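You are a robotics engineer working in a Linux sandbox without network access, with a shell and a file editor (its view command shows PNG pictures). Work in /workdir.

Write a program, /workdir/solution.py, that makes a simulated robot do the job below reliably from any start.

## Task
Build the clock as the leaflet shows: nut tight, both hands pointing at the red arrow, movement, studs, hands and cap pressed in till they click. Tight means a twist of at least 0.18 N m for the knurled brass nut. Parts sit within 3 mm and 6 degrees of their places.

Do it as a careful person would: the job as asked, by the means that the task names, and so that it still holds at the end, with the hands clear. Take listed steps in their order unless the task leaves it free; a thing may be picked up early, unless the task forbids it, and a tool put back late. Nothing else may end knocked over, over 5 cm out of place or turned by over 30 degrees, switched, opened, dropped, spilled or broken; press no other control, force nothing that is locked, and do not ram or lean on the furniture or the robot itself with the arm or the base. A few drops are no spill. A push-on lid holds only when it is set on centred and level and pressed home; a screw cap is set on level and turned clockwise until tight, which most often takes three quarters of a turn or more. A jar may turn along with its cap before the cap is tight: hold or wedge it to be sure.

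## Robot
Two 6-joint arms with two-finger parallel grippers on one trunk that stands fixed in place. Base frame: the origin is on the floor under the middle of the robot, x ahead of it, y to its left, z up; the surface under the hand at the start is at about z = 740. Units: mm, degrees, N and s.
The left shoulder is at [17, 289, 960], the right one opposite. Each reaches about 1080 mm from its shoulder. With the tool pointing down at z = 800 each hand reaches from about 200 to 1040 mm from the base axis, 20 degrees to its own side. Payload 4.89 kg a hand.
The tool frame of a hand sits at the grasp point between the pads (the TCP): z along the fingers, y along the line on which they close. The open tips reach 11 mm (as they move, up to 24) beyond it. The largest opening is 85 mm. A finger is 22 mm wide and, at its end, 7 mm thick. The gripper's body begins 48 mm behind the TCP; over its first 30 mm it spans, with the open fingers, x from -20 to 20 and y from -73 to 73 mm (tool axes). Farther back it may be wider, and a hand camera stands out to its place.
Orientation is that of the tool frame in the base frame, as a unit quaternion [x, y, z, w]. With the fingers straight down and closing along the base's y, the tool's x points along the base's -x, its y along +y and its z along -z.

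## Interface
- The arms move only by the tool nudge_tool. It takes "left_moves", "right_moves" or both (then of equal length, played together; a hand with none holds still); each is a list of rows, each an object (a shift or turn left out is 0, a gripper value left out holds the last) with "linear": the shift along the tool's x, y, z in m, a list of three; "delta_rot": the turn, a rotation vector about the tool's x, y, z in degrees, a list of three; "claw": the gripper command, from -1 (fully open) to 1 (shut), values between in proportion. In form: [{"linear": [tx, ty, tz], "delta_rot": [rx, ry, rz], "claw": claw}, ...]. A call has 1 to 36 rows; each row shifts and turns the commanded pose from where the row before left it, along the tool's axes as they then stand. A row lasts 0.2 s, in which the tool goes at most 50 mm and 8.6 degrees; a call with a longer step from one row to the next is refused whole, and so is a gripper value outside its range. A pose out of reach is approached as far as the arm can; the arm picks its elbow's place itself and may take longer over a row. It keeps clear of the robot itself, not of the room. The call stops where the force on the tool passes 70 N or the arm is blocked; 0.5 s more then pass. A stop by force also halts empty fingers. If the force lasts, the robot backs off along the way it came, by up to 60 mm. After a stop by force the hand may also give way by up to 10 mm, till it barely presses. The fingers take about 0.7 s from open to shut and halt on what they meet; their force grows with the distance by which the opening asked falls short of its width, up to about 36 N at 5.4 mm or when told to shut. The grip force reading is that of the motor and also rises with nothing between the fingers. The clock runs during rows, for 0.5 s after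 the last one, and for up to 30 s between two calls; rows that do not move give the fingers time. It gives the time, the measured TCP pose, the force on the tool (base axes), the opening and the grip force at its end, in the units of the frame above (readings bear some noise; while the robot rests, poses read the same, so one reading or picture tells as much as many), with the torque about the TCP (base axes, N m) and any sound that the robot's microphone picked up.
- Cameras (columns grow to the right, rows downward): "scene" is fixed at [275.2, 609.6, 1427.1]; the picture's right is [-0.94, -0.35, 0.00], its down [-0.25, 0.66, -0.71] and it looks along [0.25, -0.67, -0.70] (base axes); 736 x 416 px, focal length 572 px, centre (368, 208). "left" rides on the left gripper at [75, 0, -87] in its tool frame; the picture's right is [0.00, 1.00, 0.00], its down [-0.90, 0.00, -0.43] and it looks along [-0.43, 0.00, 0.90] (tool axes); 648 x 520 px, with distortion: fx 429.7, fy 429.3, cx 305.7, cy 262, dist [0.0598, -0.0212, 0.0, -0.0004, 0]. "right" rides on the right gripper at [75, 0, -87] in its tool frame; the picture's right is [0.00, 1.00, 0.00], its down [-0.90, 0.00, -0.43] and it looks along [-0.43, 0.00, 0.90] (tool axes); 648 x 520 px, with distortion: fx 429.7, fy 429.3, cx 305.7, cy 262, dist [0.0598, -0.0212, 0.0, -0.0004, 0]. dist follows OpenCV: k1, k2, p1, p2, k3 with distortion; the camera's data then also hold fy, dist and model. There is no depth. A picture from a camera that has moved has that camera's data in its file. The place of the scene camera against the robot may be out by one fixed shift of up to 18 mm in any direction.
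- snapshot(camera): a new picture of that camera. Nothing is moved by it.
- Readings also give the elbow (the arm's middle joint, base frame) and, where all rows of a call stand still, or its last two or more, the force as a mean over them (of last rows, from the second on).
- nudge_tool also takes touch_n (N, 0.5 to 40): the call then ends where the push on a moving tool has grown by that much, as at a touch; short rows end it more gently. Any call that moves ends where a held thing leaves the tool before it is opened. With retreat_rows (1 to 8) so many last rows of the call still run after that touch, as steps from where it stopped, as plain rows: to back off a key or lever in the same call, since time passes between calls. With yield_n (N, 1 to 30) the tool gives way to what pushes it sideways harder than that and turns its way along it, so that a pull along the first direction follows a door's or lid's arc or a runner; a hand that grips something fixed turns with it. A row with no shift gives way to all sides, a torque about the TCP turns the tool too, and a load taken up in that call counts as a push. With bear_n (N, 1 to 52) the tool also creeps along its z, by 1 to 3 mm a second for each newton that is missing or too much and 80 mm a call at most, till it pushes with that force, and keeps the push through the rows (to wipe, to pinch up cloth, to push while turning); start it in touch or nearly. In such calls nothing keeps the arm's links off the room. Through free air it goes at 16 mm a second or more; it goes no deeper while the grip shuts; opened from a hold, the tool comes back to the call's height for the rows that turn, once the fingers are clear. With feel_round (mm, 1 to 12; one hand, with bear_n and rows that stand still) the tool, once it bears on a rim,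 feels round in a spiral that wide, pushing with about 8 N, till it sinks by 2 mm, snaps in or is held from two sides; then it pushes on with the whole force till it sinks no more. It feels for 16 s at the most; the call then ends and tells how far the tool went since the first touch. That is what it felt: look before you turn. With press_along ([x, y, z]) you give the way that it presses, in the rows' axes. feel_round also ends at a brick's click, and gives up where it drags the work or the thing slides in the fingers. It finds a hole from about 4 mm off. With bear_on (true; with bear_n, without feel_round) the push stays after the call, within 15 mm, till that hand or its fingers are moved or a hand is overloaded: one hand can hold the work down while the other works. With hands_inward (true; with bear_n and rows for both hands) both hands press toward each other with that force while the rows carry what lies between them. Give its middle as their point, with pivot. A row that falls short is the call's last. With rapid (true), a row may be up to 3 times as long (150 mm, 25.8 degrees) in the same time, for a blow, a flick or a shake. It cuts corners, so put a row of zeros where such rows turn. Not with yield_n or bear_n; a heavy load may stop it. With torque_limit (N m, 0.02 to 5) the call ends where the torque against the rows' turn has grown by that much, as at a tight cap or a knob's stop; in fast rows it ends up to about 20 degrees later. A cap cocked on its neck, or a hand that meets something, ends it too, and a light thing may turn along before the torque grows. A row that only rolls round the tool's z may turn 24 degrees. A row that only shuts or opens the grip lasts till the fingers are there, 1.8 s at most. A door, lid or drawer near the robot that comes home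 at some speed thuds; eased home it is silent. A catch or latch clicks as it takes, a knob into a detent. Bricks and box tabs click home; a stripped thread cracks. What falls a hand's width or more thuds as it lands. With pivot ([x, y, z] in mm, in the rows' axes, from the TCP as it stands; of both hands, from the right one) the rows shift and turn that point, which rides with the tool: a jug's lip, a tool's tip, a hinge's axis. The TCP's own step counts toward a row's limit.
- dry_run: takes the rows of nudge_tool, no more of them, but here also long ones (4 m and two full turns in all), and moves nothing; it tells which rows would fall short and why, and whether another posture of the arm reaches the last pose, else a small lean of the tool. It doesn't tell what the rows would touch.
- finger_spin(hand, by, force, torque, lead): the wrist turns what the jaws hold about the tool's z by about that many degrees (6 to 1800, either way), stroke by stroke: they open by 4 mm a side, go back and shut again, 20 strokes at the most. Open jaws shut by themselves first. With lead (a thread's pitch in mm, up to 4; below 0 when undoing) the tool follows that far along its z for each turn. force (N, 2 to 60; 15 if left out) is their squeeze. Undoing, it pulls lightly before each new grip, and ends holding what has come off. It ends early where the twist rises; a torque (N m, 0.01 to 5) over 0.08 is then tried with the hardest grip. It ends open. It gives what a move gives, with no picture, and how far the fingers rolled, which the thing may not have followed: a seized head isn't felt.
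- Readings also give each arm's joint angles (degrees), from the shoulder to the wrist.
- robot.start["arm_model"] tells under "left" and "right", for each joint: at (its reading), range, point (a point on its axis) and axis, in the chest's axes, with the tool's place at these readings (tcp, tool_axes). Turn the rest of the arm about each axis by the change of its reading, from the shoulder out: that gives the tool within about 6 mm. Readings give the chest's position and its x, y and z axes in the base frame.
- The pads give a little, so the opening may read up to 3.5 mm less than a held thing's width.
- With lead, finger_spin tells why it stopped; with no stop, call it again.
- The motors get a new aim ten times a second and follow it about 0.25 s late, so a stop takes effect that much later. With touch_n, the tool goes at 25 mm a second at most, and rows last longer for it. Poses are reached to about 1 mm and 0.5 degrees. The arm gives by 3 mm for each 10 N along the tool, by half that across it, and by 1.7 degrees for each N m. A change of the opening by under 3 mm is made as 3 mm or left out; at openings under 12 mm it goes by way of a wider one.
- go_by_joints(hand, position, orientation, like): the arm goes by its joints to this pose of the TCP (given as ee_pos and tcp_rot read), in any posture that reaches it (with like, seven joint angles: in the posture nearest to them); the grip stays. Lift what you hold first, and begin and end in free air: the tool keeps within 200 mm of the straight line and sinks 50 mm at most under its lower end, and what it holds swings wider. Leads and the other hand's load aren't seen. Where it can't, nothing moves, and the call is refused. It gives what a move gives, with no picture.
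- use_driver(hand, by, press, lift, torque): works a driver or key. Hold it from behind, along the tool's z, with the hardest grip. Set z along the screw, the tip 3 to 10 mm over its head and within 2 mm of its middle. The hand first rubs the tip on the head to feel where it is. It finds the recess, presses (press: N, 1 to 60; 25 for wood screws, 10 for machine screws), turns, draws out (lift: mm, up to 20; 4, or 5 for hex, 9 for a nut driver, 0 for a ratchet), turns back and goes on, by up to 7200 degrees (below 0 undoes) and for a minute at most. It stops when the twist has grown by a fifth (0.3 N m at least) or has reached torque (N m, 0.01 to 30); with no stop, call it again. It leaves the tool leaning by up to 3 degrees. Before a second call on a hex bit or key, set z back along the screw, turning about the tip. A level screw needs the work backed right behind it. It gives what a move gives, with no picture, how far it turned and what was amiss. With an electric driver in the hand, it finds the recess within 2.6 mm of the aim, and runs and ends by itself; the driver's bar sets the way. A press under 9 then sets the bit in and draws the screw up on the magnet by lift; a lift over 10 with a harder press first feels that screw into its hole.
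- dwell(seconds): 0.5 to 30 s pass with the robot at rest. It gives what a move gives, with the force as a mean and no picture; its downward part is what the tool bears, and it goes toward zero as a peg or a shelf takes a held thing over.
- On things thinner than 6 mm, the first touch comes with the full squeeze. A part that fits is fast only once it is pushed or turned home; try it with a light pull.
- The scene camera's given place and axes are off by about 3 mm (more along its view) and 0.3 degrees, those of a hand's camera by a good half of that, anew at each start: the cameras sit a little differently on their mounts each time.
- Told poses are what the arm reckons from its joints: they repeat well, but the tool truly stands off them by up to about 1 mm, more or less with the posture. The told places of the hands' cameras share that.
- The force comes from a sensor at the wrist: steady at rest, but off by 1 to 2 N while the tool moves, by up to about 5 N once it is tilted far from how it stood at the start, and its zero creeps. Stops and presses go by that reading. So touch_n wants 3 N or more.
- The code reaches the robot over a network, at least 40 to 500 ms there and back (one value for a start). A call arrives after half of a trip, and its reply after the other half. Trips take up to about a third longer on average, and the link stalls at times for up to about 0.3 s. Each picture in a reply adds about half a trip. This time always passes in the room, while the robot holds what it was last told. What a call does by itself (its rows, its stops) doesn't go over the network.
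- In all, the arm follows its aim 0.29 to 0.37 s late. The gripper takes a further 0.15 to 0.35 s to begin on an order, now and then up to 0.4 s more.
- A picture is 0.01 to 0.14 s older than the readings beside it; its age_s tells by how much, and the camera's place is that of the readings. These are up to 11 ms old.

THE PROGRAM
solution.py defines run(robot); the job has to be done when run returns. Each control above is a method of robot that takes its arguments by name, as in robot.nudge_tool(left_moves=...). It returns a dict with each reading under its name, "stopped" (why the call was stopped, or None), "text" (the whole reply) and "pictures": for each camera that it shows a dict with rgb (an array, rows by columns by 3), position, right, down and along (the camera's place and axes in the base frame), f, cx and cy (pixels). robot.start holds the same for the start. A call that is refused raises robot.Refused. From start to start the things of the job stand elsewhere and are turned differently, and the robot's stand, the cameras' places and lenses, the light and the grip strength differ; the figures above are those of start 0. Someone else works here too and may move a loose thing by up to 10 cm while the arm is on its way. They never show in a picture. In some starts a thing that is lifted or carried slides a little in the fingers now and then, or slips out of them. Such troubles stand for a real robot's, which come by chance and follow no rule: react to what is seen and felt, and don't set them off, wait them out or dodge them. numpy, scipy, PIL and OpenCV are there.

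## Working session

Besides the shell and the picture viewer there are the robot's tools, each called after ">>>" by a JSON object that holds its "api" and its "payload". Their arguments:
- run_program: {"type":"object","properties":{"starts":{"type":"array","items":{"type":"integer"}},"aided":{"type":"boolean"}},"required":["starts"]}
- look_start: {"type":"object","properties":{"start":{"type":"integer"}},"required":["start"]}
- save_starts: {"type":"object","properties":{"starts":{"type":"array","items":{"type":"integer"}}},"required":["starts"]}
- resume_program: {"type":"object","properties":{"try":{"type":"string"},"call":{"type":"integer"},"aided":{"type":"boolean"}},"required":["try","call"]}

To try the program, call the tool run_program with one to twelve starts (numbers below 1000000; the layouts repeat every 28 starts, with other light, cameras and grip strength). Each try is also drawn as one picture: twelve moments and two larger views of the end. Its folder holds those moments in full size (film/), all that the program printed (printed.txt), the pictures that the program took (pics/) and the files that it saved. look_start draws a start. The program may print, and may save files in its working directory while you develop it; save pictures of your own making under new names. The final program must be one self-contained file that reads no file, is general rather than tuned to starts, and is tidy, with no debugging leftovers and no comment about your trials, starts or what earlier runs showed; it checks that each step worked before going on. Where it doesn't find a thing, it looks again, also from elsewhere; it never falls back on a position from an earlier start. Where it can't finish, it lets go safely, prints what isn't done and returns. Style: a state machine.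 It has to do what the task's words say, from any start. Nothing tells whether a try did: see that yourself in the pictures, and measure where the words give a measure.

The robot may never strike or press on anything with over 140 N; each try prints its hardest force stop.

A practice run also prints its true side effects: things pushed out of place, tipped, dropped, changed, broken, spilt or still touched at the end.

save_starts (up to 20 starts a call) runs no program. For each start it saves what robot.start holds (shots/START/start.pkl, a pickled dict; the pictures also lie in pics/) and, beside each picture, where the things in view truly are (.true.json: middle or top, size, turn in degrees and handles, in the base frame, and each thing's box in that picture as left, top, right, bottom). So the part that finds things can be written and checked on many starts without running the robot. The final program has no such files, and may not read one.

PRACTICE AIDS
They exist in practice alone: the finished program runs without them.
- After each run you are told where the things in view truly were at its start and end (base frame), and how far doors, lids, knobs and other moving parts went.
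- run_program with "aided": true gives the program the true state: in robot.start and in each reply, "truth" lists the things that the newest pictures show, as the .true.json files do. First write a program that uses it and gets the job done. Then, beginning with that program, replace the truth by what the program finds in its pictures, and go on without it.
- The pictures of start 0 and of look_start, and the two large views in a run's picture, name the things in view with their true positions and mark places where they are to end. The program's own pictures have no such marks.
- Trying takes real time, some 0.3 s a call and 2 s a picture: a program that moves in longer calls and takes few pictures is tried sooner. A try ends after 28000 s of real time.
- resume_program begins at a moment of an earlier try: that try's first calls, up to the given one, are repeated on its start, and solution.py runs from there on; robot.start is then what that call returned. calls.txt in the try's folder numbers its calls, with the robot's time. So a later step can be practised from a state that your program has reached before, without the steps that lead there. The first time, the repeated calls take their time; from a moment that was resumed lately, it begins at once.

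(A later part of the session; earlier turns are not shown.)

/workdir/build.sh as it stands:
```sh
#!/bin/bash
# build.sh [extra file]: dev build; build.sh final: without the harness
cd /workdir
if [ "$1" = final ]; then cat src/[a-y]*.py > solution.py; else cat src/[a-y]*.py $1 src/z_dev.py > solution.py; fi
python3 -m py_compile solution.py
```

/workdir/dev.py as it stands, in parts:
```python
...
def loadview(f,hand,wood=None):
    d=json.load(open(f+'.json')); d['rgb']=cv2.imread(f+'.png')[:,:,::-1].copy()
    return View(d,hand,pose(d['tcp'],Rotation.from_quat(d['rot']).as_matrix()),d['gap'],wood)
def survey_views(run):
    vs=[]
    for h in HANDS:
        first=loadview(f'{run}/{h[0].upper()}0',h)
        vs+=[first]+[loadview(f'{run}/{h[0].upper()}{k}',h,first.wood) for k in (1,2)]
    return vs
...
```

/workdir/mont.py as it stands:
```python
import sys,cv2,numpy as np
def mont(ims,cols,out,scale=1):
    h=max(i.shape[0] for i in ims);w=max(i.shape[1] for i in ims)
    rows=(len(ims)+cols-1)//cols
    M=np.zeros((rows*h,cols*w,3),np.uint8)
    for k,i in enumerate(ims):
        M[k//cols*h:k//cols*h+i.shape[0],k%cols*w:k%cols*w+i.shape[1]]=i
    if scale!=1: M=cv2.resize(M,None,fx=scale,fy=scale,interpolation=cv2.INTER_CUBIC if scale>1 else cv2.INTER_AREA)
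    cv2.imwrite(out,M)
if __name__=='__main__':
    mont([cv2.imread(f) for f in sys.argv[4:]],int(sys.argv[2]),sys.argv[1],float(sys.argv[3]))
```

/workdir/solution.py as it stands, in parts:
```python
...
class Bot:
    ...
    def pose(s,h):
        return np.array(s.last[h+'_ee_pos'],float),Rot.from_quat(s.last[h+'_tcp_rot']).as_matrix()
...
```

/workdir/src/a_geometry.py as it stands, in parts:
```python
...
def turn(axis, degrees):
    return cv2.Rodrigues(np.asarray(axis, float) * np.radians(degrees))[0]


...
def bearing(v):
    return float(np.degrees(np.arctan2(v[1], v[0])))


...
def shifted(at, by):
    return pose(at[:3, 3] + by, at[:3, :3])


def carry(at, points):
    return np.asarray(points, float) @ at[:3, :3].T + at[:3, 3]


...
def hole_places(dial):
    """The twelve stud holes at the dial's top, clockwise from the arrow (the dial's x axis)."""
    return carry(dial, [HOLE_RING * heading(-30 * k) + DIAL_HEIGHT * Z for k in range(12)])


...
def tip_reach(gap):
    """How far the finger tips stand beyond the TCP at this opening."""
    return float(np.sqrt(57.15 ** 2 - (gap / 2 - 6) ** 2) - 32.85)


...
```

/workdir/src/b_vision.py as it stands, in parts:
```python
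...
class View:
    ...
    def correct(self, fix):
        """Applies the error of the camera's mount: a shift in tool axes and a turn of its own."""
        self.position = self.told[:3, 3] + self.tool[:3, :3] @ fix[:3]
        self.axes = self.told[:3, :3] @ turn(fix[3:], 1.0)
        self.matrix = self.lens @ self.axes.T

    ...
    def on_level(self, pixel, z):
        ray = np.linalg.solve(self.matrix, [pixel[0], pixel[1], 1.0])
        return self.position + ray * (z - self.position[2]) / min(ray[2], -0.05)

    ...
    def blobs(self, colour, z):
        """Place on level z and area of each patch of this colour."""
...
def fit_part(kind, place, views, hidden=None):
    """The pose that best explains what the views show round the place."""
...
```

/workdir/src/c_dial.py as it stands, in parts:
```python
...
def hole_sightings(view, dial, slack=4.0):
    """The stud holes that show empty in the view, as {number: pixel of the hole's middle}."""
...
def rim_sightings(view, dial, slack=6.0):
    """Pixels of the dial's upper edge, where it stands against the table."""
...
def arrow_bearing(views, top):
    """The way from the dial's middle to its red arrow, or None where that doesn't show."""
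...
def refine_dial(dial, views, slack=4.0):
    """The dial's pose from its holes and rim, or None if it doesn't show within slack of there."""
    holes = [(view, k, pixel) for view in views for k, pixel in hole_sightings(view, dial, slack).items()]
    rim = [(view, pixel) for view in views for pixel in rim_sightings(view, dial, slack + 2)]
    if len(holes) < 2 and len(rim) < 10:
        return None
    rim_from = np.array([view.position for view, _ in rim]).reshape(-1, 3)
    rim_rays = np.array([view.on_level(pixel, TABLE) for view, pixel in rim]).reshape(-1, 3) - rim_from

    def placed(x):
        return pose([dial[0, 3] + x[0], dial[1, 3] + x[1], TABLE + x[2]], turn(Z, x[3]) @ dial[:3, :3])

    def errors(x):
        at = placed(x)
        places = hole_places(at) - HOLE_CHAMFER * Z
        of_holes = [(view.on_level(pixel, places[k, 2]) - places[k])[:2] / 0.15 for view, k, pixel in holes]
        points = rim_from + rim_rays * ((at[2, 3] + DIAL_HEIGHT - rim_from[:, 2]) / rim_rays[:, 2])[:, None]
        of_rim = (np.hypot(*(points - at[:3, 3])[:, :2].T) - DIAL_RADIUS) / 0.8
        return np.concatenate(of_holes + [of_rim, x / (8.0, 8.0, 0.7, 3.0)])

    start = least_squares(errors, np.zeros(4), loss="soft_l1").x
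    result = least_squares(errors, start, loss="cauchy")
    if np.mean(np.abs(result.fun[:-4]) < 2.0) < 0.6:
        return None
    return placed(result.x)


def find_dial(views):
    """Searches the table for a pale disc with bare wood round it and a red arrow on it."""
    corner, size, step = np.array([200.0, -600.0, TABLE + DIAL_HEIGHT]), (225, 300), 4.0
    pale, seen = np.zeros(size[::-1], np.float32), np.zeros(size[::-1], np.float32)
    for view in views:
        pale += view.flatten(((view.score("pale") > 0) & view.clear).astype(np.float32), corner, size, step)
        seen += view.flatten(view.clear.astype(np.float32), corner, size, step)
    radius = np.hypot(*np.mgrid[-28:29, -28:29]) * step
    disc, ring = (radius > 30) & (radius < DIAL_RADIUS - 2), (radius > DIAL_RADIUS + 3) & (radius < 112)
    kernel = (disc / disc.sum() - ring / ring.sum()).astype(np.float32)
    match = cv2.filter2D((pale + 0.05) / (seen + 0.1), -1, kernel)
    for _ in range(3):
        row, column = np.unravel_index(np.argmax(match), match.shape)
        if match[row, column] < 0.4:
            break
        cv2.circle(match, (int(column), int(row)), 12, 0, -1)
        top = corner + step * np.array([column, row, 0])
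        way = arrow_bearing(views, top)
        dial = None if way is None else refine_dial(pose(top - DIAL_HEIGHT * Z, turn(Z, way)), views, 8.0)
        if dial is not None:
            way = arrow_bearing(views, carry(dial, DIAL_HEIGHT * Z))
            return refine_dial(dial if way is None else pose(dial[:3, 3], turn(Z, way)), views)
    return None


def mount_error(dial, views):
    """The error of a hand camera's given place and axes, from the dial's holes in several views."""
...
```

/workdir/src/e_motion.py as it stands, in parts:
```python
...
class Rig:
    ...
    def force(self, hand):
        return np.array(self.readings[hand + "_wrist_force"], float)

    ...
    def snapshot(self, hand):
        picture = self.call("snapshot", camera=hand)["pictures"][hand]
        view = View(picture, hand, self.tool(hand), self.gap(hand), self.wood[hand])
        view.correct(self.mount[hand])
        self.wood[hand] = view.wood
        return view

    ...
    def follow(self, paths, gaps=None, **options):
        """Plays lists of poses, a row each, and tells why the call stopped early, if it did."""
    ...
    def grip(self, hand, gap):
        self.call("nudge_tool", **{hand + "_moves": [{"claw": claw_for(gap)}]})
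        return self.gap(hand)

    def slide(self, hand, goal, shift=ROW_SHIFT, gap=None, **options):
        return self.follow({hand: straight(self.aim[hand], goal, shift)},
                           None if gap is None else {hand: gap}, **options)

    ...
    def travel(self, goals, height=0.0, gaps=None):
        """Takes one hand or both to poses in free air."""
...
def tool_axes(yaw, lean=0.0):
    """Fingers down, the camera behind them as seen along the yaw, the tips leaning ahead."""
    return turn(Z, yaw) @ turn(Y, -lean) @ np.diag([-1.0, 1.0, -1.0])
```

View /workdir/start0/pics/000_scene.png

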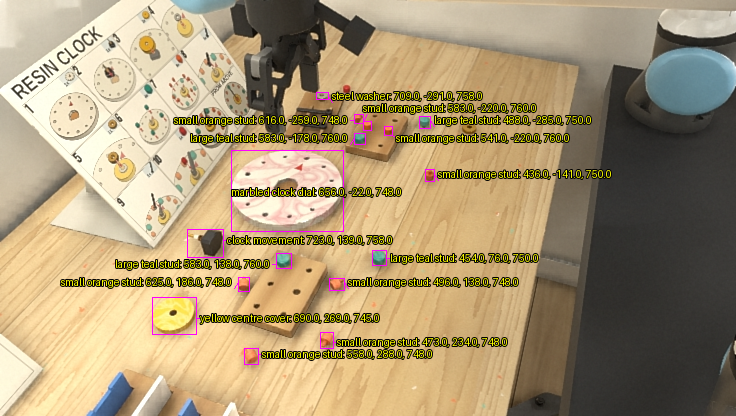

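```bash
cd /workdir && cat tab.py && python3 tab.py | cut -c1-400 | head -40; ls runs; ls runs/005_start0; cat t.py
```

```text
import json,sys,pickle
for s in range(0,30):
    T={}
    for c in ['scene','left','right']:
        for t in json.load(open(f'shots/{s}/pics/000_{c}.true.json'))['things']:
            T[(t['name'],tuple(t['centre']))]=t
    out=[]
    for (n,c),t in T.items():
        ab={'marbled clock dial':'DIAL','yellow centre cover':'COV','steel washer':'W','small orange stud':'o','large teal stud':'T','clock movement':'MOV'}.get(n,n)
        out.append(f"{ab}({c[0]:.0f},{c[1]:.0f},{c[2]-740:.0f}|"+(f"y{t['yaw']:.0f} " if ab not in 'oTW' else '')+f"t{t['tilt']})")
    print(s,len(out),' '.join(out))
0 16 DIAL(656,-22,8|y179 t0) COV(690,269,5|y112 t0) W(709,-291,18|t0) o(473,234,8|t92) T(454,76,10|t0) o(496,138,8|t92) o(558,288,8|t92) o(625,186,8|t92) T(583,138,20|t0) o(436,-141,10|t180) o(541,-220,20|t0) T(488,-285,10|t0) T(583,-178,20|t0) o(583,-220,20|t0) o(616,-259,8|t92) MOV(723,139,18|y-15 t90)
1 16 DIAL(572,23,8|y-90 t0) COV(402,67,5|y-56 t0) W(675,-215,18|t0) o(488,303,8|t92) T(401,192,10|t0) o(362,120,8|t92) o(619,260,8|t92) o(583,230,20|t0) T(679,161,10|t0) o(474,-132,8|t92) o(542,-167,20|t0) T(481,-302,10|t0) T(576,-118,20|t0) o(583,-160,20|t0) o(590,-201,20|t0) MOV(773,185,26|y-69 t0)
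2 16 DIAL(702,-34,8|y-85 t0) COV(442,274,5|y109 t0) W(714,-294,18|t0) o(480,251,8|t92) T(481,118,20|t0) o(449,48,8|t92) o(634,196,8|t92) o(521,106,20|t0) T(619,145,10|t0) o(495,-177,8|t92) o(541,-220,20|t0) T(579,-319,10|t0) T(583,-178,20|t0) o(618,-245,8|t92) o(583,-262,20|t0) MOV(760,190,18|y66 t90)
3 16 DIAL(768,24,8|y-85 t0) COV(908,386,5|y-36 t0) W(830,-276,18|t0) o(614,303,8|t92) T(691,230,20|t0) o(657,177,8|t92) o(733,272,20|t0) o(768,258,8|t92) T(733,188,20|t0) o(624,-78,8|t92) o(601,-154,8|t92) T(586,-208,10|t0) T(725,-116,20|t0) o(727,-158,20|t0) o(734,-249,10|t180) MOV(857,204,18|y-30 t90)
4 16 DIAL(634,36,8|y-86 t0) COV(738,285,5|y-94 t0) W(685,-234,18|t0) o(551,318,8|t92) T(496,264,20|t0) o(498,155,8|t92) o(712,293,18|t92) o(568,232,8|t92) T(633,219,10|t0) o(539,-115,8|t92) o(487,-191,8|t92) T(562,-281,10|t0) T(598,-144,20|t0) o(598,-186,20|t0) o(599,-228,20|t0) MOV(716,199,18|y0 t90)
5 16 DIAL(486,-8,8|y-84 t0) COV(761,210,5|y-36 t0) W(751,-242,18|t0) o(563,272,8|t92) T(528,203,10|t0) o(591,138,20|t0) o(686,289,8|t92) o(633,180,20|t0) T(798,8,10|t0) o(554,-160,8|t92) o(556,-224,8|t92) T(480,-176,10|t0) T(691,-53,10|t0) o(665,-216,10|t180) o(672,-304,10|t180) MOV(633,9,18|y53 t90)
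6 16 DIAL(777,19,8|y171 t0) COV(476,245,5|y-22 t0) W(804,-270,18|t0) o(661,250,20|t0) T(510,76,10|t0) o(671,167,20|t0) o(702,255,20|t0) o(743,220,8|t92) T(713,172,20|t0) o(604,-115,8|t92) o(641,-170,20|t0) T(462,-225,10|t0) T(683,-128,20|t0) o(683,-170,20|t0) o(710,-264,8|t92) MOV(827,206,18|y60 t90)
7 16 DIAL(695,-23,8|y19 t0) COV(778,255,5|y-178 t0) W(784,-287,18|t0) o(645,276,8|t92) T(548,133,10|t0) o(596,147,8|t92) o(676,240,20|t0) o(675,198,20|t0) T(674,156,20|t0) o(588,-174,8|t92) o(607,-231,8|t92) T(566,-321,10|t0) T(683,-178,20|t0) o(683,-220,20|t0) o(659,-341,10|t180) MOV(764,149,26|y-67 t0)
8 16 DIAL(670,23,8|y-175 t0) COV(842,22,5|y-39 t0) W(875,-219,18|t0) o(607,302,8|t92) T(633,226,20|t0) o(632,184,20|t0) o(755,322,8|t92) o(788,239,8|t92) T(800,194,10|t0) o(617,-122,8|t92) o(612,-165,8|t92) T(690,-203,20|t0) T(774,-116,10|t92) o(733,-162,20|t0) o(771,-250,10|t180) MOV(849,113,18|y115 t90)
9 16 DIAL(741,36,8|y86 t0) COV(774,321,5|y-81 t0) W(776,-227,18|t0) o(629,272,20|t0) T(630,230,20|t0) o(570,194,8|t92) o(752,313,18|t92) o(720,226,8|t92) T(755,181,10|t0) o(595,-116,8|t92) o(599,-190,8|t92) T(589,-241,10|t0) T(694,-109,20|t0) o(693,-151,20|t0) o(705,-269,10|t180) MOV(818,205,18|y-88 t90)
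10 16 DIAL(605,32,8|y-92 t0) COV(755,88,5|y177 t0) W(722,-244,18|t0) o(487,323,8|t92) T(398,175,10|t0) o(455,190,8|t92) o(629,294,8|t92) o(583,230,20|t0) T(583,188,20|t0) o(492,-99,8|t92) o(485,-142,10|t180) T(453,-104,10|t0) T(583,-93,10|t0) o(613,-180,8|t92) o(613,-261,8|t92) MOV(679,178,18|y139 t90)
11 16 DIAL(589,-16,8|y85 t0) COV(750,37,5|y-139 t0) W(788,-293,18|t0) o(525,207,8|t92) T(589,187,20|t0) o(526,156,8|t92) o(658,297,8|t92) o(663,199,8|t92) T(640,156,20|t0) o(600,-167,8|t92) o(522,-232,10|t180) T(567,-298,19|t6) T(666,-186,10|t92) o(670,-226,8|t92) o(666,-279,10|t180) MOV(733,191,26|y-85 t0)
12 16 DIAL(660,-23,8|y-88 t0) COV(706,233,5|y-9 t0) W(713,-314,18|t0) o(486,239,8|t92) T(541,180,20|t0) o(473,137,8|t92) o(635,239,8|t92) o(641,195,8|t92) T(583,138,20|t0) o(484,-197,8|t92) o(546,-228,20|t0) T(456,-331,10|t0) T(592,-191,20|t0) o(588,-233,20|t0) o(597,-316,8|t92) MOV(670,124,18|y-132 t90)
13 16 DIAL(804,-40,8|y179 t0) COV(802,235,5|y134 t0) W(785,-330,18|t0) o(639,280,8|t92) T(517,108,10|t0) o(588,141,8|t92) o(668,259,8|t92) o(722,168,8|t92) T(683,138,20|t0) o(572,-188,10|t180) o(625,-263,20|t0) T(535,-151,10|t0) T(661,-77,10|t0) o(667,-262,20|t0) o(668,-304,20|t0) MOV(654,24,18|y-46 t90)
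14 16 DIAL(705,39,8|y-171 t0) COV(815,272,5|y-115 t0) W(727,-260,18|t0) o(592,328,8|t92) T(496,191,10|t0) o(498,150,8|t92) o(668,268,8|t92) o(633,230,20|t0) T(633,188,20|t0) o(602,-145,20|t0) o(500,-191,8|t92) T(493,-136,10|t0) T(644,-144,20|t0) o(644,-186,20|t0) o(645,-228,20|t0) MOV(706,211,18|y-155 t90)
15 16 DIAL(577,47,8|y0 t0) COV(800,314,5|y-6 t0) W(810,-223,18|t0) o(587,320,7|t58) T(590,236,20|t0) o(598,195,20|t0) o(607,350,8|t92) o(631,244,20|t0) T(639,203,20|t0) o(561,-88,8|t92) o(591,-170,20|t0) T(478,-205,10|t0) T(633,-128,20|t0) o(633,-170,20|t0) o(642,-251,8|t92) MOV(799,171,18|y-22 t90)
16 16 DIAL(834,-37,8|y-96 t0) COV(837,180,5|y30 t0) W(856,-288,18|t0) o(603,217,8|t92) T(606,171,10|t0) o(645,28,8|t92) o(715,272,20|t0) o(732,233,20|t0) T(749,195,20|t0) o(637,-128,8|t92) o(609,-235,8|t92) T(656,-251,10|t92) T(737,-181,20|t0) o(737,-223,20|t0) o(690,-362,10|t180) MOV(733,107,26|y-71 t0)
17 16 DIAL(765,-34,8|y-177 t0) COV(542,20,5|y84 t0) W(827,-311,18|t0) o(634,231,20|t0) T(475,123,10|t0) o(606,115,8|t92) o(676,231,20|t0) o(710,210,8|t92) T(675,147,20|t0) o(490,-64,8|t92) o(570,-247,8|t92) T(647,-184,10|t0) T(565,-72,20|t0) o(602,-117,8|t92) o(569,-156,20|t0) MOV(741,123,18|y72 t90)
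18 16 DIAL(605,48,8|y-90 t0) COV(834,308,5|y143 t0) W(765,-232,18|t0) o(562,350,8|t92) T(464,250,10|t0) o(524,200,8|t92) o(682,330,8|t92) o(687,226,8|t92) T(633,188,20|t0) o(547,-75,10|t180) o(529,-177,10|t180) T(608,-263,20|t0) T(661,-94,10|t0) o(644,-215,20|t0) o(650,-257,20|t0) MOV(764,101,18|y-176 t90)
19 16 DIAL(673,25,8|y-89 t0) COV(752,271,5|y-32 t0) W(738,-219,18|t0) o(574,317,8|t92) T(431,159,10|t0) o(588,184,20|t0) o(664,255,8|t92) o(667,214,8|t92) T(630,184,20|t0) o(533,-74,8|t92) o(540,-148,10|t180) T(368,-82,10|t0) T(672,-125,10|t92) o(633,-170,20|t0) o(633,-212,20|t0) MOV(729,182,18|y-174 t90)
20 16 DIAL(794,26,8|y81 t0) COV(691,359,5|y111 t0) W(835,-233,18|t0) o(653,322,8|t92) T(552,267,10|t0) o(640,208,8|t92) o(752,312,8|t92) o(732,223,20|t0) T(733,181,20|t0) o(618,-112,8|t92) o(653,-155,10|t180) T(615,-231,10|t0) T(733,-128,20|t0) o(733,-170,20|t0) o(733,-212,20|t0) MOV(839,215,18|y134 t90)
21 16 DIAL(722,22,8|y-102 t0) COV(515,97,5|y-20 t0) W(754,-235,18|t0) o(530,322,8|t92) T(579,220,20|t0) o(524,159,8|t92) o(648,309,8|t92) o(621,219,20|t0) T(683,183,10|t180) o(507,-75,8|t92) o(501,-153,10|t180) T(530,-275,10|t0) T(653,-162,20|t0) o(650,-204,20|t0) o(636,-291,10|t180) MOV(793,232,18|y25 t90)
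22 16 DIAL(692,15,8|y-86 t0) COV(538,205,5|y-159 t0) W(764,-259,18|t0) o(615,313,8|t92) T(627,203,20|t0) o(541,137,8|t92) o(660,253,20|t0) o(704,235,7|t58) T(676,170,20|t0) o(538,-99,8|t92) o(558,-157,8|t92) T(591,-212,20|t0) T(672,-120,10|t92) o(633,-170,20|t0) o(674,-234,10|t180) MOV(777,246,18|y-85 t90)
23 16 DIAL(471,45,8|y-6 t0) COV(708,292,5|y-177 t0) W(741,-205,18|t0) o(530,302,8|t92) T(552,250,10|t92) o(506,211,8|t92) o(638,333,8|t92) o(673,233,8|t92) T(633,188,20|t0) o(514,-122,8|t92) o(547,-153,10|t180) T(462,-168,10|t0) T(634,-137,20|t0) o(634,-179,20|t0) o(666,-225,10|t180) MOV(780,47,18|y64 t90)
24 16 DIAL(697,-66,8|y-91 t0) COV(649,247,5|y-150 t0) W(694,-381,18|t0) o(463,180,8|t92) T(464,139,10|t180) o(479,34,8|t92) o(562,179,20|t0) o(564,137,20|t0) T(567,95,20|t0) o(471,-200,8|t92) o(532,-292,20|t0) T(446,-322,10|t0) T(571,-247,20|t0) o(573,-289,20|t0) o(564,-367,8|t92) MOV(688,96,18|y-175 t90)
25 16 DIAL(626,-38,8|y93 t0) COV(815,-22,5|y-91 t0) W(798,-252,18|t0) o(597,256,8|t92) T(593,167,20|t0) o(593,94,8|t92) o(660,236,8|t92) o(754,213,8|t92) T(706,127,10|t0) o(641,-178,20|t0) o(594,-198,8|t92) T(531,-270,10|t0) T(683,-178,20|t0) o(719,-236,8|t92) o(706,-294,10|t180) MOV(780,147,18|y74 t90)
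26 16 DIAL(616,-55,8|y3 t0) COV(681,229,5|y-142 t0) W(784,-280,18|t0) o(616,261,8|t92) T(520,140,20|t0) o(532,100,20|t0) o(643,201,8|t92) o(684,136,8|t92) T(735,113,10|t0) o(532,-199,8|t92) o(520,-246,8|t92) T(583,-314,20|t0) T(628,-231,20|t0) o(661,-311,8|t92) o(625,-315,20|t0) MOV(764,-48,18|y-110 t90)
27 16 DIAL(816,-75,8|y92 t0) COV(839,243,5|y-139 t0) W(849,-321,18|t0) o(650,235,8|t92) T(686,168,20|t0) o(644,-2,8|t92) o(724,213,20|t0) o(728,172,20|t0) T(621,-45,10|t0) o(600,-210,8|t92) o(645,-249,8|t92) T(569,-333,10|t0) T(741,-227,20|t0) o(740,-269,20|t0) o(700,-348,10|t180) MOV(856,96,18|y157 t90)
28 16 DIAL(656,-22,8|y179 t0) COV(690,269,5|y112 t0) W(709,-290,18|t0) o(473,234,8|t92) T(454,76,10|t0) o(496,138,8|t92) o(558,288,8|t92) o(625,186,8|t92) T(583,138,20|t0) o(436,-141,10|t180) o(541,-220,20|t0) T(489,-285,10|t0) T(583,-178,20|t0) o(583,-220,20|t0) o(616,-259,8|t92) MOV(723,139,18|y-15 t90)
29 16 DIAL(572,23,8|y-90 t0) COV(402,67,5|y-56 t0) W(675,-215,18|t0) o(488,303,8|t92) T(401,192,10|t0) o(362,120,8|t92) o(619,260,8|t92) o(583,230,20|t0) T(679,161,10|t0) o(474,-132,8|t92) o(542,-167,20|t0) T(481,-302,10|t0) T(576,-118,20|t0) o(583,-160,20|t0) o(590,-201,20|t0) MOV(773,185,26|y-69 t0)
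002_start1
004_start0
005_start0
006_start1
006_start10
006_start11
006_start12
006_start2
006_start3
006_start4
006_start5
006_start6
006_start7
006_start8
006_start9
007_start0
008_start0
008_start1
008_start12
008_start4
calls.txt
cov.json
cov.png
dial0.json
dial0.png
dial1.json
dial1.png
dial2.json
dial2.png
film
film.png
h0.json
h0.png
h1.json
h1.png
h2.json
h2.png
mov0.json
mov0.png
mov1.json
mov1.png
mov2.json
mov2.png
mov3.json
mov3.png
pics
printed.txt
r0.json
r0.png
rack.json
rack.png
s3.json
s3.png
solution.py
st0.json
st0.png
st1.json
st1.png
st2.json
st2.png
w0.json
w0.png
w1.json
w1.png
exec(open('dev.py').read())
for s in range(1,13):
    vs=survey_views(f'runs/006_start{s}');t=time.time()
    D=find_dial(vs);T=truth(s)[0]
    print(s,D[:3,3]-T['centre']+8*Z,'%.1f'%wrapped(bearing(D[:3,0])-T['yaw']-90),'%.2fs'%(time.time()-t))
for s in [0,4,12]:
  for h in HANDS:
    w=loadview(f'runs/005_start0/{"mov0" if h=="left" else "r0"}',h).wood if s==0 else loadview(f'runs/006_start{s}/{h[0].upper()}0',h).wood
    vs=[loadview(f'runs/008_start{s}/{h}{k}',h,w) for k in range(7)]
    D=find_dial(vs[:3]);fix=mount_error(D,vs);print(s,h,fix,mount_error(D,[vs[0],vs[1],vs[5]]))
    for v in vs:v.correct(fix)
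    D=refine_dial(D,vs);top=carry(D,16*Z)
    print('   ',D[:3,3],[round(np.median([level_distance(v.on_level(p,top[2]),top) for p in rim_sightings(v,D)]),2) for v in vs],[len(rim_sightings(v,D)) for v in vs],[(round(level_distance(p,top),1),int(a)) for v in vs[:3] for p,a in v.blobs('red',top[2]) if level_distance(p,top)<90])
    pickle.dump(fix,open(f'fix{s}{h}.pkl','wb'))
```

```bash
cd /workdir && cat > t.py <<'EOF'
exec(open('dev.py').read())
h='right'
w=loadview(f'runs/005_start0/r0',h).wood
vs=[loadview(f'runs/008_start0/{h}{k}',h,w) for k in range(7)]
for v in vs: print(v.position, v.axes[:,2])
D0=pose([656,-22,740],turn(Z,269))
print(arrow_bearing(vs[:3],carry(D0,16*Z)))
for v in vs:
    s=hole_sightings(v,D0,8)
    pl=hole_places(D0)-1.2*Z
    print(len(s),np.mean([v.on_level(p,754.8)-pl[k] for k,p in s.items()],0),len(rim_sightings(v,D0,10)))
print(refine_dial(D0,vs[:3],8))
EOF
python3 t.py; cat runs/008_start0/solution.py | tail -40
```

```text
[580.5 -21.8 986.9] [ 0.43  0.   -0.9 ]
[656.2 -97.2 986.9] [-0.    0.43 -0.9 ]
[655.2  53.1 987. ] [ 0.01 -0.43 -0.9 ]
[575.3 -22.1 983.6] [ 0.18 -0.   -0.98]
[525.6 -22.1 916.4] [ 0.71  0.   -0.7 ]
[550.2 -22.3 916.9] [ 0.43 -0.   -0.9 ]
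[551.2 -21.9 986.6] [ 0.43  0.   -0.9 ]
-92.02066729879131
12 [-0.77 -1.8   0.  ] 79
12 [ 2.63 -0.69  0.  ] 80
12 [-2.28  1.29  0.  ] 78
11 [-2.02 -1.99  0.  ] 72
12 [-1.33 -1.79  0.  ] 65
8 [-2.12 -1.86  0.  ] 51
9 [-0.97 -2.2   0.  ] 52
None
            p0,R0,P,A=s.fk(q)
            e=np.r_[p-p0,300*cv2.Rodrigues(R@R0.T)[0].ravel()]
            if np.linalg.norm(e)<0.2: return q
            J=np.r_[np.cross(A,p0-P).T,300*A.T]
            d=np.degrees(np.linalg.solve(J.T@J+30*np.eye(6),J.T@e))
            q+=d*min(1,20/np.abs(d).max())
        return None
def frame(z,x):
    z=np.array(z,float);z/=np.linalg.norm(z);x=np.array(x,float);x-=z*(x@z);x/=np.linalg.norm(x)
    return np.stack([x,np.cross(z,x),z],1)
def run(robot):
    np.set_printoptions(precision=2,suppress=True)
    b=Bot(robot)
    D=[np.array(t['centre'],float) for t in robot.start['truth'] if 'dial' in t['name']][0]
    for h,sg in [('left',1),('right',-1)]:
        o='right' if h=='left' else 'left'
        b.move(o,[500,-sg*420,1000],DOWN)
        for k,(yaw,tilt,z) in enumerate([(0,0,900),(90,0,900),(-90,0,900),(0,15,880),(0,-20,860),(0,0,830)]):
            b.move(h,[D[0]-(30 if k>2 else 0),D[1],z],Rz(yaw)@Ry(tilt)@DOWN); b.snap(h,f'{h}{k}')
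        b.move(h,[D[0]-30,D[1],900],DOWN,claw=.5); b.snap(h,f'{h}6')
    h='right'
    b.move(h,[430,-420,900],DOWN,claw=1)
    cmd=b.pose(h)[0]; rng=np.random.default_rng(0)
    for i in range(24):
        d=rng.normal(size=3)*[10,30,3][i%3]; n=[1,4][i//12]
        cmd=cmd+d
        o=b.take(robot.nudge_tool(right_moves=[{'linear':list(DOWN.T@d/n/1000)}]*n))
        print(i,np.linalg.norm(d).round(),np.array(o[h+'_ee_pos'])-cmd,o[h+'_tcp_rot'])
    b.move(h,[430,-420,775],DOWN)
    def rep(tag,o): print(tag,o['time_s'],o[h+'_ee_pos'],o[h+'_wrist_force'],o['stopped'],[l for l in o['text'].split('\n') if not l.startswith(('left_','right_','chest','time','left j','right j'))])
    rep('touch',b.take(robot.nudge_tool(right_moves=[{'linear':[0,0,.002]}]*10,touch_n=4)))
    rep('still',b.take(robot.nudge_tool(right_moves=[{}]*2)))
    rep('up10',b.take(robot.nudge_tool(right_moves=[{'linear':[0,0,-.01]}])))
    rep('touch',b.take(robot.nudge_tool(right_moves=[{'linear':[0,0,.02]}],touch_n=4)))
    rep('up10',b.take(robot.nudge_tool(right_moves=[{'linear':[0,0,-.01]}])))
    rep('down 14',b.take(robot.nudge_tool(right_moves=[{'linear':[0,0,.007]}]*2)))
    rep('up10',b.take(robot.nudge_tool(right_moves=[{'linear':[0,0,-.01]}])))
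    rep('bear',b.take(robot.nudge_tool(right_moves=[{}]*10,bear_n=20)))
    rep('still',b.take(robot.nudge_tool(right_moves=[{}]*2)))
    rep('up10',b.take(robot.nudge_tool(right_moves=[{'linear':[0,0,-.01]}])))
```

```bash
cd /workdir && python3 - <<'EOF'
import re
s=open('src/c_dial.py').read()
s=s.replace("""    if np.mean(np.abs(result.fun[:-4]) < 2.0) < 0.6:
        return None
    return placed(result.x)""","""    out_by = np.abs(result.fun[:-4]) * np.r_[[0.15] * (2 * len(holes)), [0.8] * len(rim)]
    return placed(result.x) if np.median(out_by) < 0.35 * slack else None""")
s=s.replace("- DIAL_RADIUS) / 0.8","- DIAL_RADIUS + 0.35) / 0.8")
s=s.replace("turn(Z, way)), views)\n    return None","turn(Z, way)), views, 8.0)\n    return None")
open('src/c_dial.py','w').write(s)
EOF
mkdir -p exp && cat > exp/common.py <<'EOF'


def extra(reply):
    return [l for l in reply['text'].split('\n') if not l.startswith(('left_','right_','chest','time_s','left j','right j'))]
def rep(rig,hand,tag):
    r=rig.readings
    print(tag,'t=%.1f'%r['time_s'],np.array(r[hand+'_ee_pos']),'F',rig.force(hand),'T',np.array(r[hand+'_torque']),'gap',rig.gap(hand),'gf',r[hand+'_grasp_force'],r['stopped'],extra(r))
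def camera_at(point,yaw,lean,dist):
    ax=tool_axes(yaw,lean)
    along=ax@np.array([-0.43,0,0.903])
    return pose(np.array(point,float)-dist*along-ax@CAMERA_PLACE,ax)
def calibrate(rig,hand,centre):
    top=np.array([centre[0],centre[1],756.])
    vs=[]
    for yaw,lean,d in [(-50,0,250),(50,0,250),(0,20,220)]:
        rig.travel({hand:camera_at(top,yaw,lean,d)},900); vs.append(rig.snapshot(hand))
    D=find_dial(vs); fix=mount_error(D,vs); rig.mount[hand]=fix
    for v in vs: v.correct(fix)
    D=refine_dial(D,vs); print('cal',hand,fix,D[:3,3],bearing(D[:3,0])); return D
def look(rig,hand,kind,place,yaw=0):
    vs=[]
    place=np.array(place,float)
    for lean,d in [(-22,190),(8,190)]:
        rig.travel({hand:camera_at(place,yaw,lean,d)},830); vs.append(rig.snapshot(hand))
    p=fit_part(kind,place,vs); print('look',kind.name,p.middle,p.axis,'%.1f %.2f'%(bearing(p.pose[:3,0]),p.misfit)); return p
def park(rig,hand): rig.travel({hand:pose([430,SIDE[hand]*430,1000],tool_axes(0))},950)
def save(rig,hand,name):
    v=rig.snapshot(hand); cv2.imwrite(name+'.png',np.uint8(v.rgb)[:,:,::-1]); return v
EOF
cat > exp/e1.py <<'EOF'
def run(robot):
    rig=Rig(robot); h='right'
    park(rig,'left'); rig.snapshot(h)
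    D=calibrate(rig,h,(656,-22))
    holes=hole_places(D)
    for kind,place,k,off,how in [(ORANGE,(583,-220,764),1,(0,0),'touch'),(ORANGE,(541,-220,764),2,(2,0),'feel'),(TEAL,(583,-178,764),0,(0,0),'bear'),(TEAL,(488,-285,754),9,(1.2,0),'touch')]:
        p=look(rig,h,kind,place)
        gap=kind.width+12; reach=tip_reach(kind.width)
        g=pose(carry(p.pose,Z*(3+reach)),tool_axes(0 if kind is TEAL else 0))
        rig.travel({h:shifted(g,30*Z)},830,{h:gap}); rig.slide(h,g); rep(rig,h,'down')
        rig.grip(h,0); rep(rig,h,'grip')
        rig.slide(h,shifted(g,40*Z)); rep(rig,h,'lift'); save(rig,h,f'held{k}')
        seat=pose(holes[k]+np.r_[off,0]+Z*(3+reach),tool_axes(0))
        rig.travel({h:shifted(seat,12*Z)},830); rep(rig,h,'hover'); print('seat',seat[:3,3]); save(rig,h,f'hover{k}')
        if how=='touch':
            for n in (5,8,8,8):
                rig.slide(h,shifted(seat,-8*Z),2.0,touch_n=n); rep(rig,h,'touch')
        elif how=='bear':
            rig.follow({h:[rig.aim[h]]*10},bear_n=25); rep(rig,h,'bear')
        else:
            rig.follow({h:[rig.aim[h]]*3},bear_n=25,feel_round=4); rep(rig,h,'feel')
        rig.follow({h:[rig.aim[h]]*2}); rep(rig,h,'still')
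        rig.grip(h,gap); rep(rig,h,'open')
        rig.slide(h,shifted(seat,50*Z)); rep(rig,h,'up'); save(rig,h,f'after{k}')
EOF
cat exp/common.py exp/e1.py > /tmp/x.py && ./build.sh /tmp/x.py && python3 t.py | tail -5
```

```text
9 [-0.97 -2.2   0.  ] 52
[[ -0.02   1.     0.   656.37]
 [ -1.    -0.02   0.   -21.83]
 [  0.     0.     1.   736.48]
 [  0.     0.     0.     1.  ]]
```

>>> {"api": "run_program", "payload": {"starts": [0], "aided": true}}

```text
start 0: the program ran to its end; ended at 78 s after 48 calls; force stops 1, the hardest at 70 N; side effects: none; picture: runs/009_start0/film.png
truly, at the start (base frame, mm): marbled clock dial middle [656.0, -22.0, 748.0], turned 179.0 degrees; yellow centre cover middle [690.0, 269.0, 745.0], turned 112.0 degrees; steel washer middle [709.0, -291.0, 758.0], turned -80.0 degrees; small orange stud middle [473.0, 234.0, 748.0], turned -94.0 degrees; large teal stud middle [454.0, 76.0, 750.0], turned -92.0 degrees; small orange stud middle [496.0, 138.0, 748.0], turned 57.0 degrees; small orange stud middle [558.0, 288.0, 748.0], turned 142.0 degrees; small orange stud middle [625.0, 186.0, 748.0], turned 29.0 degrees; large teal stud middle [583.0, 138.0, 760.0], turned -90.0 degrees; small orange stud middle [436.0, -141.0, 750.0], turned 143.0 degrees; small orange stud middle [541.0, -220.0, 760.0], turned -90.0 degrees; large teal stud middle [488.0, -285.0, 750.0], turned 53.0 degrees; large teal stud middle [583.0, -178.0, 760.0], turned -90.0 degrees; small orange stud middle [583.0, -220.0, 760.0], turned -90.0 degrees; small orange stud middle [616.0, -259.0, 748.0], turned -166.0 degrees; clock movement middle [723.0, 139.0, 758.0], turned -15.0 degrees
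truly, at the end (base frame, mm): marbled clock dial middle [657.0, -22.0, 748.0], turned 179.0 degrees; yellow centre cover middle [690.0, 269.0, 745.0], turned 112.0 degrees; small orange stud middle [473.0, 234.0, 748.0], turned -94.0 degrees; large teal stud middle [454.0, 76.0, 750.0], turned -92.0 degrees; small orange stud middle [496.0, 138.0, 748.0], turned 57.0 degrees; small orange stud middle [558.0, 288.0, 748.0], turned 142.0 degrees; small orange stud middle [625.0, 186.0, 748.0], turned 29.0 degrees; large teal stud middle [583.0, 138.0, 760.0], turned -90.0 degrees; small orange stud middle [436.0, -141.0, 750.0], turned 143.0 degrees; large teal stud middle [582.0, -178.0, 760.0], turned -90.0 degrees; small orange stud middle [617.0, -88.0, 759.0], turned -90.0 degrees; small orange stud middle [616.0, -259.0, 748.0], turned -166.0 degrees; clock movement middle [723.0, 139.0, 758.0], turned -15.0 degrees; short hour hand middle [683.0, -192.0, 759.0], turned -80.0 degrees; stud holder middle [561.0, -220.0, 749.0], turned -90.0 degrees; parts rest middle [700.0, -239.0, 751.0], turned -80.0 degrees
CRASH ^^^^
  File "solution.py", line 775, in travel
    raise Trouble(f"a move was stopped: {stopped}")
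<run_path>.Trouble: a move was stopped: stopped in row 3 (right hand): the force on the tool passed its limit at 70 N (the readings are from after the stop); the commanded pose is now the measured one

real time 58 s, cpu 3 s
```

```bash
cd /workdir && cat runs/009_start0/notes.txt; ls runs/009_start0; python3 mont.py v/a.png 3 0.7 runs/009_start0/{held1,hover1,after1,held2,hover2,after2}.png
```

```text
[8] cal right [-0.43  0.79 -3.88  0.17  0.36 -0.13] [656.05 -21.68 739.38] -90.76747093411404
[12] look orange stud [ 582.6  -219.93  764.35] [ 0.04 -0.01  1.  ] 0.0 0.07
[14] down t=25.4 [ 583.2 -220.6  785.6] F [0.7 0.5 0.3] T [-0.05  0.09  0.02] gap 27.5 gf 0.0 None []
[15] grip t=27.1 [ 583.1 -220.6  785.3] F [0.5 0.5 0.1] T [-0.06  0.05  0.01] gap 15.1 gf 35.7 None []
[16] lift t=28.4 [ 583.3 -220.8  825.3] F [ 0.3 -0.1 -0.5] T [ 0.02  0.04 -0.01] gap 15.1 gf 35.6 None []
[18] hover t=31.4 [616.5 -87.5 795. ] F [ 0.4 -0.1  0.4] T [0.02 0.06 0.  ] gap 15.1 gf 36.2 None []
[18] seat [616.66 -87.84 782.65]
[20] touch t=34.2 [616.9 -88.1 788.1] F [ 0.5 -0.2  0.5] T [0.02 0.05 0.03] gap 15.1 gf 35.4 stopped in row 7 (right hand): the force on the tool changed by as much as was asked; the commanded pose now lies on the row's line, as far along as the tool got ["stopped in row 7 (right hand): the force on the tool changed by as much as was asked; the commanded pose now lies on the row's line, as far along as the tool got"]
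[21] touch t=36.5 [617.  -88.1 784.3] F [0.8 0.1 2.2] T [0.   0.11 0.  ] gap 15.1 gf 35.3 stopped in row 6 (right hand): the force on the tool changed by as much as was asked; the commanded pose now lies on the row's line, as far along as the tool got ["stopped in row 6 (right hand): the force on the tool changed by as much as was asked; the commanded pose now lies on the row's line, as far along as the tool got"]
[22] touch t=38.2 [616.9 -88.1 784.3] F [ 0.7 -0.1  2. ] T [0.   0.12 0.01] gap 15.1 gf 36.2 stopped in row 4 (right hand): the force on the tool changed by as much as was asked; the commanded pose now lies on the row's line, as far along as the tool got ["stopped in row 4 (right hand): the force on the tool changed by as much as was asked; the commanded pose now lies on the row's line, as far along as the tool got"]
[23] touch t=39.9 [617.  -88.1 784.3] F [0.4 0.2 1.8] T [-0.03  0.08  0.01] gap 15.1 gf 35.8 stopped in row 4 (right hand): the force on the tool changed by as much as was asked; the commanded pose now lies on the row's line, as far along as the tool got ["stopped in row 4 (right hand): the force on the tool changed by as much as was asked; the commanded pose now lies on the row's line, as far along as the tool got"]
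[24] still t=41.4 [617.  -88.1 784.3] F [ 0.2 -0.1  1. ] T [0.01 0.05 0.01] gap 15.1 gf 35.4 None []
[25] open t=43.1 [616.9 -88.1 784. ] F [ 0.8  0.4 -0.1] T [-0.07  0.08  0.01] gap 27.5 gf 0.2 None []
[26] up t=44.6 [616.3 -88.3 832. ] F [ 0.7  0.8 -0.5] T [-0.12  0.09  0.  ] gap 27.5 gf 0.0 None []
[31] look orange stud [ 540.47 -220.05  764.29] [ 0.03 -0.01  1.  ] 0.0 0.04
[33] down t=53.5 [ 540.8 -220.2  785. ] F [ 0.2 -0.4  0.8] T [ 0.07 -0.02  0.01] gap 27.5 gf 0.1 None []
[34] grip t=55.2 [ 540.9 -220.1  784.7] F [ 0.1 -0.1  0.8] T [ 0.04 -0.03  0.01] gap 15.1 gf 35.7 None []
[35] lift t=56.6 [ 540.8 -220.   825.3] F [ 0.8  0.  -0.4] T [0.   0.11 0.01] gap 15.1 gf 35.9 None []
[37] hover t=59.7 [590.4 -58.8 794.3] F [0.5 0.3 0.6] T [-0.04  0.07  0.02] gap 15.1 gf 36.0 None []
[37] seat [590.85 -59.28 782.65]
[39] feel t=65.0 [589.  -59.2 781.7] F [ 0.3 -0.8  3.7] T [0.08 0.07 0.02] gap 15.1 gf 35.5 stopped in row 3 (right hand): it sank and bears again, or is held from two sides; the commanded pose is now the measured one ['the right tool went since the first touch: [-1.3, 0.2, -7.1]', 'heard: snap', 'stopped in row 3 (right hand): it sank and bears again, or is held from two sides; the commanded pose is now the measured one']
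[40] still t=66.6 [589.  -59.2 781.7] F [ 0.6 -0.6  0.8] T [0.1  0.05 0.03] gap 15.1 gf 35.9 None []
[41] open t=68.3 [589.  -59.2 781.7] F [ 0.5 -0.4  0.4] T [0.06 0.06 0.03] gap 27.5 gf 0.1 None []
[42] up t=69.8 [590.7 -59.2 832.9] F [0.8 0.2 0. ] T [-0.03  0.09  0.02] gap 27.5 gf 0.1 None []
[47] look teal stud [ 583.01 -177.93  761.92] [ 0.02 -0.   -1.  ] 0.0 0.15
[48] Traceback (most recent call last):
  File "solution.py", line 872, in run
    _run(recorder)
    ~~~~^^^^^^^^^^
  File "solution.py", line 819, in run
    rig.travel({h:shifted(g,30*Z)},830,{h:gap}); rig.slide(h,g); rep(rig,h,'down')
    ~~~~~~~~~~^^^^^^^^^^^^^^^^^^^^^^^^^^^^^^^^^
  File "solution.py", line 775, in travel
    raise Trouble(f"a move was stopped: {stopped}")
<run_path>.Trouble: a move was stopped: stopped in row 3 (right hand): the force on the tool passed its limit at 70 N (the readings are from after the stop); the commanded pose is now the measured one

after1.png
after2.png
calls.txt
film
film.png
held1.png
held2.png
hover1.png
hover2.png
log.pkl
notes.txt
pics
printed.txt
solution.py
```

View /workdir/v/a.png

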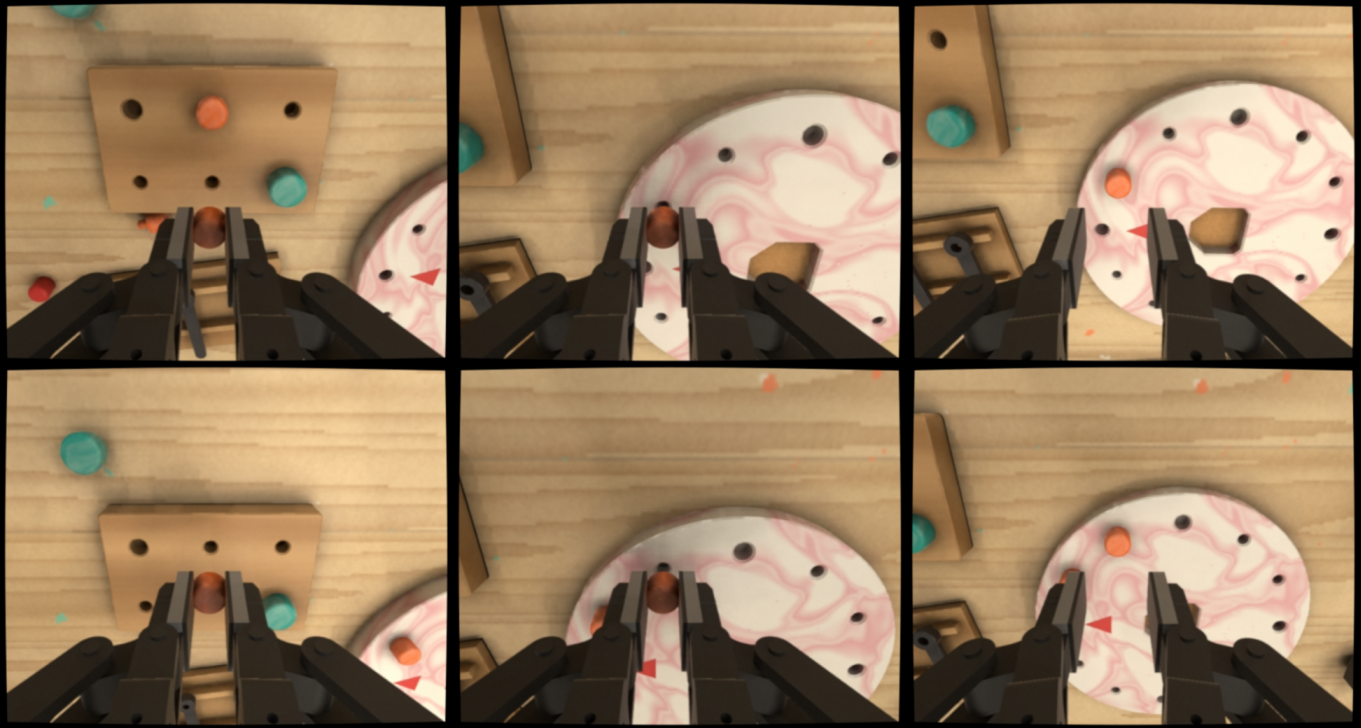

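```bash
cd /workdir && cat > t.py <<'EOF'
exec(open('dev.py').read())
vs=survey_views('runs/006_start7')
for c in ['brass','red','dark','yellow']:
    print(c,[(p[:2].round().tolist(),int(a)) for v in vs for p,a in v.blobs(c,752) if a>80 and a<4000])
ims=[np.uint8(v.rgb)[:,:,::-1] for v in vs]
mont([cv2.resize(i,None,fx=.7,fy=.7) for i in ims],3,'v/a.png')
EOF
python3 t.py
```

```text
brass [([768.0, 145.0], 111), ([768.0, 253.0], 2354), ([978.0, 113.0], 423), ([789.0, 550.0], 1099), ([774.0, 255.0], 2120), ([788.0, 550.0], 842), ([767.0, 282.0], 127), ([942.0, -152.0], 264), ([883.0, 58.0], 88), ([790.0, -378.0], 615), ([889.0, 23.0], 87), ([886.0, 50.0], 101), ([755.0, 267.0], 105)]
red [([677.0, 18.0], 126), ([693.0, -394.0], 219), ([693.0, -394.0], 235), ([680.0, 27.0], 99), ([682.0, 22.0], 95)]
dark [([753.0, 147.0], 980), ([722.0, 392.0], 210), ([596.0, -17.0], 95), ([621.0, 542.0], 2605), ([318.0, 155.0], 2506), ([939.0, 167.0], 113), ([895.0, 128.0], 89), ([769.0, 430.0], 920), ([756.0, 148.0], 785), ([669.0, 414.0], 386), ([928.0, 500.0], 98), ([915.0, 496.0], 843), ([774.0, 418.0], 122), ([769.0, 432.0], 528), ([751.0, 147.0], 610), ([719.0, 425.0], 510), ([674.0, 423.0], 941), ([777.0, -231.0], 367), ([776.0, -184.0], 465), ([317.0, -158.0], 2914), ([317.0, -429.0], 1955), ([897.0, 50.0], 175), ([785.0, -229.0], 718), ([774.0, -183.0], 642), ([914.0, -33.0], 139), ([911.0, 32.0], 345), ([761.0, 136.0], 364)]
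yellow [([768.0, 145.0], 124), ([768.0, 252.0], 2468), ([669.0, 365.0], 92), ([609.0, 210.0], 437), ([976.0, 113.0], 606), ([866.0, 138.0], 170), ([789.0, 550.0], 1132), ([774.0, 254.0], 2490), ([788.0, 550.0], 872), ([767.0, 282.0], 142), ([677.0, 729.0], 104), ([676.0, 259.0], 90), ([621.0, 261.0], 87), ([739.0, -278.0], 237), ([620.0, -176.0], 84), ([621.0, -199.0], 131), ([621.0, -266.0], 212), ([942.0, -152.0], 298), ([885.0, 31.0], 119), ([883.0, 58.0], 131), ([790.0, -378.0], 649), ([889.0, 24.0], 142), ([886.0, 50.0], 147), ([872.0, 141.0], 138), ([755.0, 267.0], 124), ([663.0, 135.0], 113)]
```

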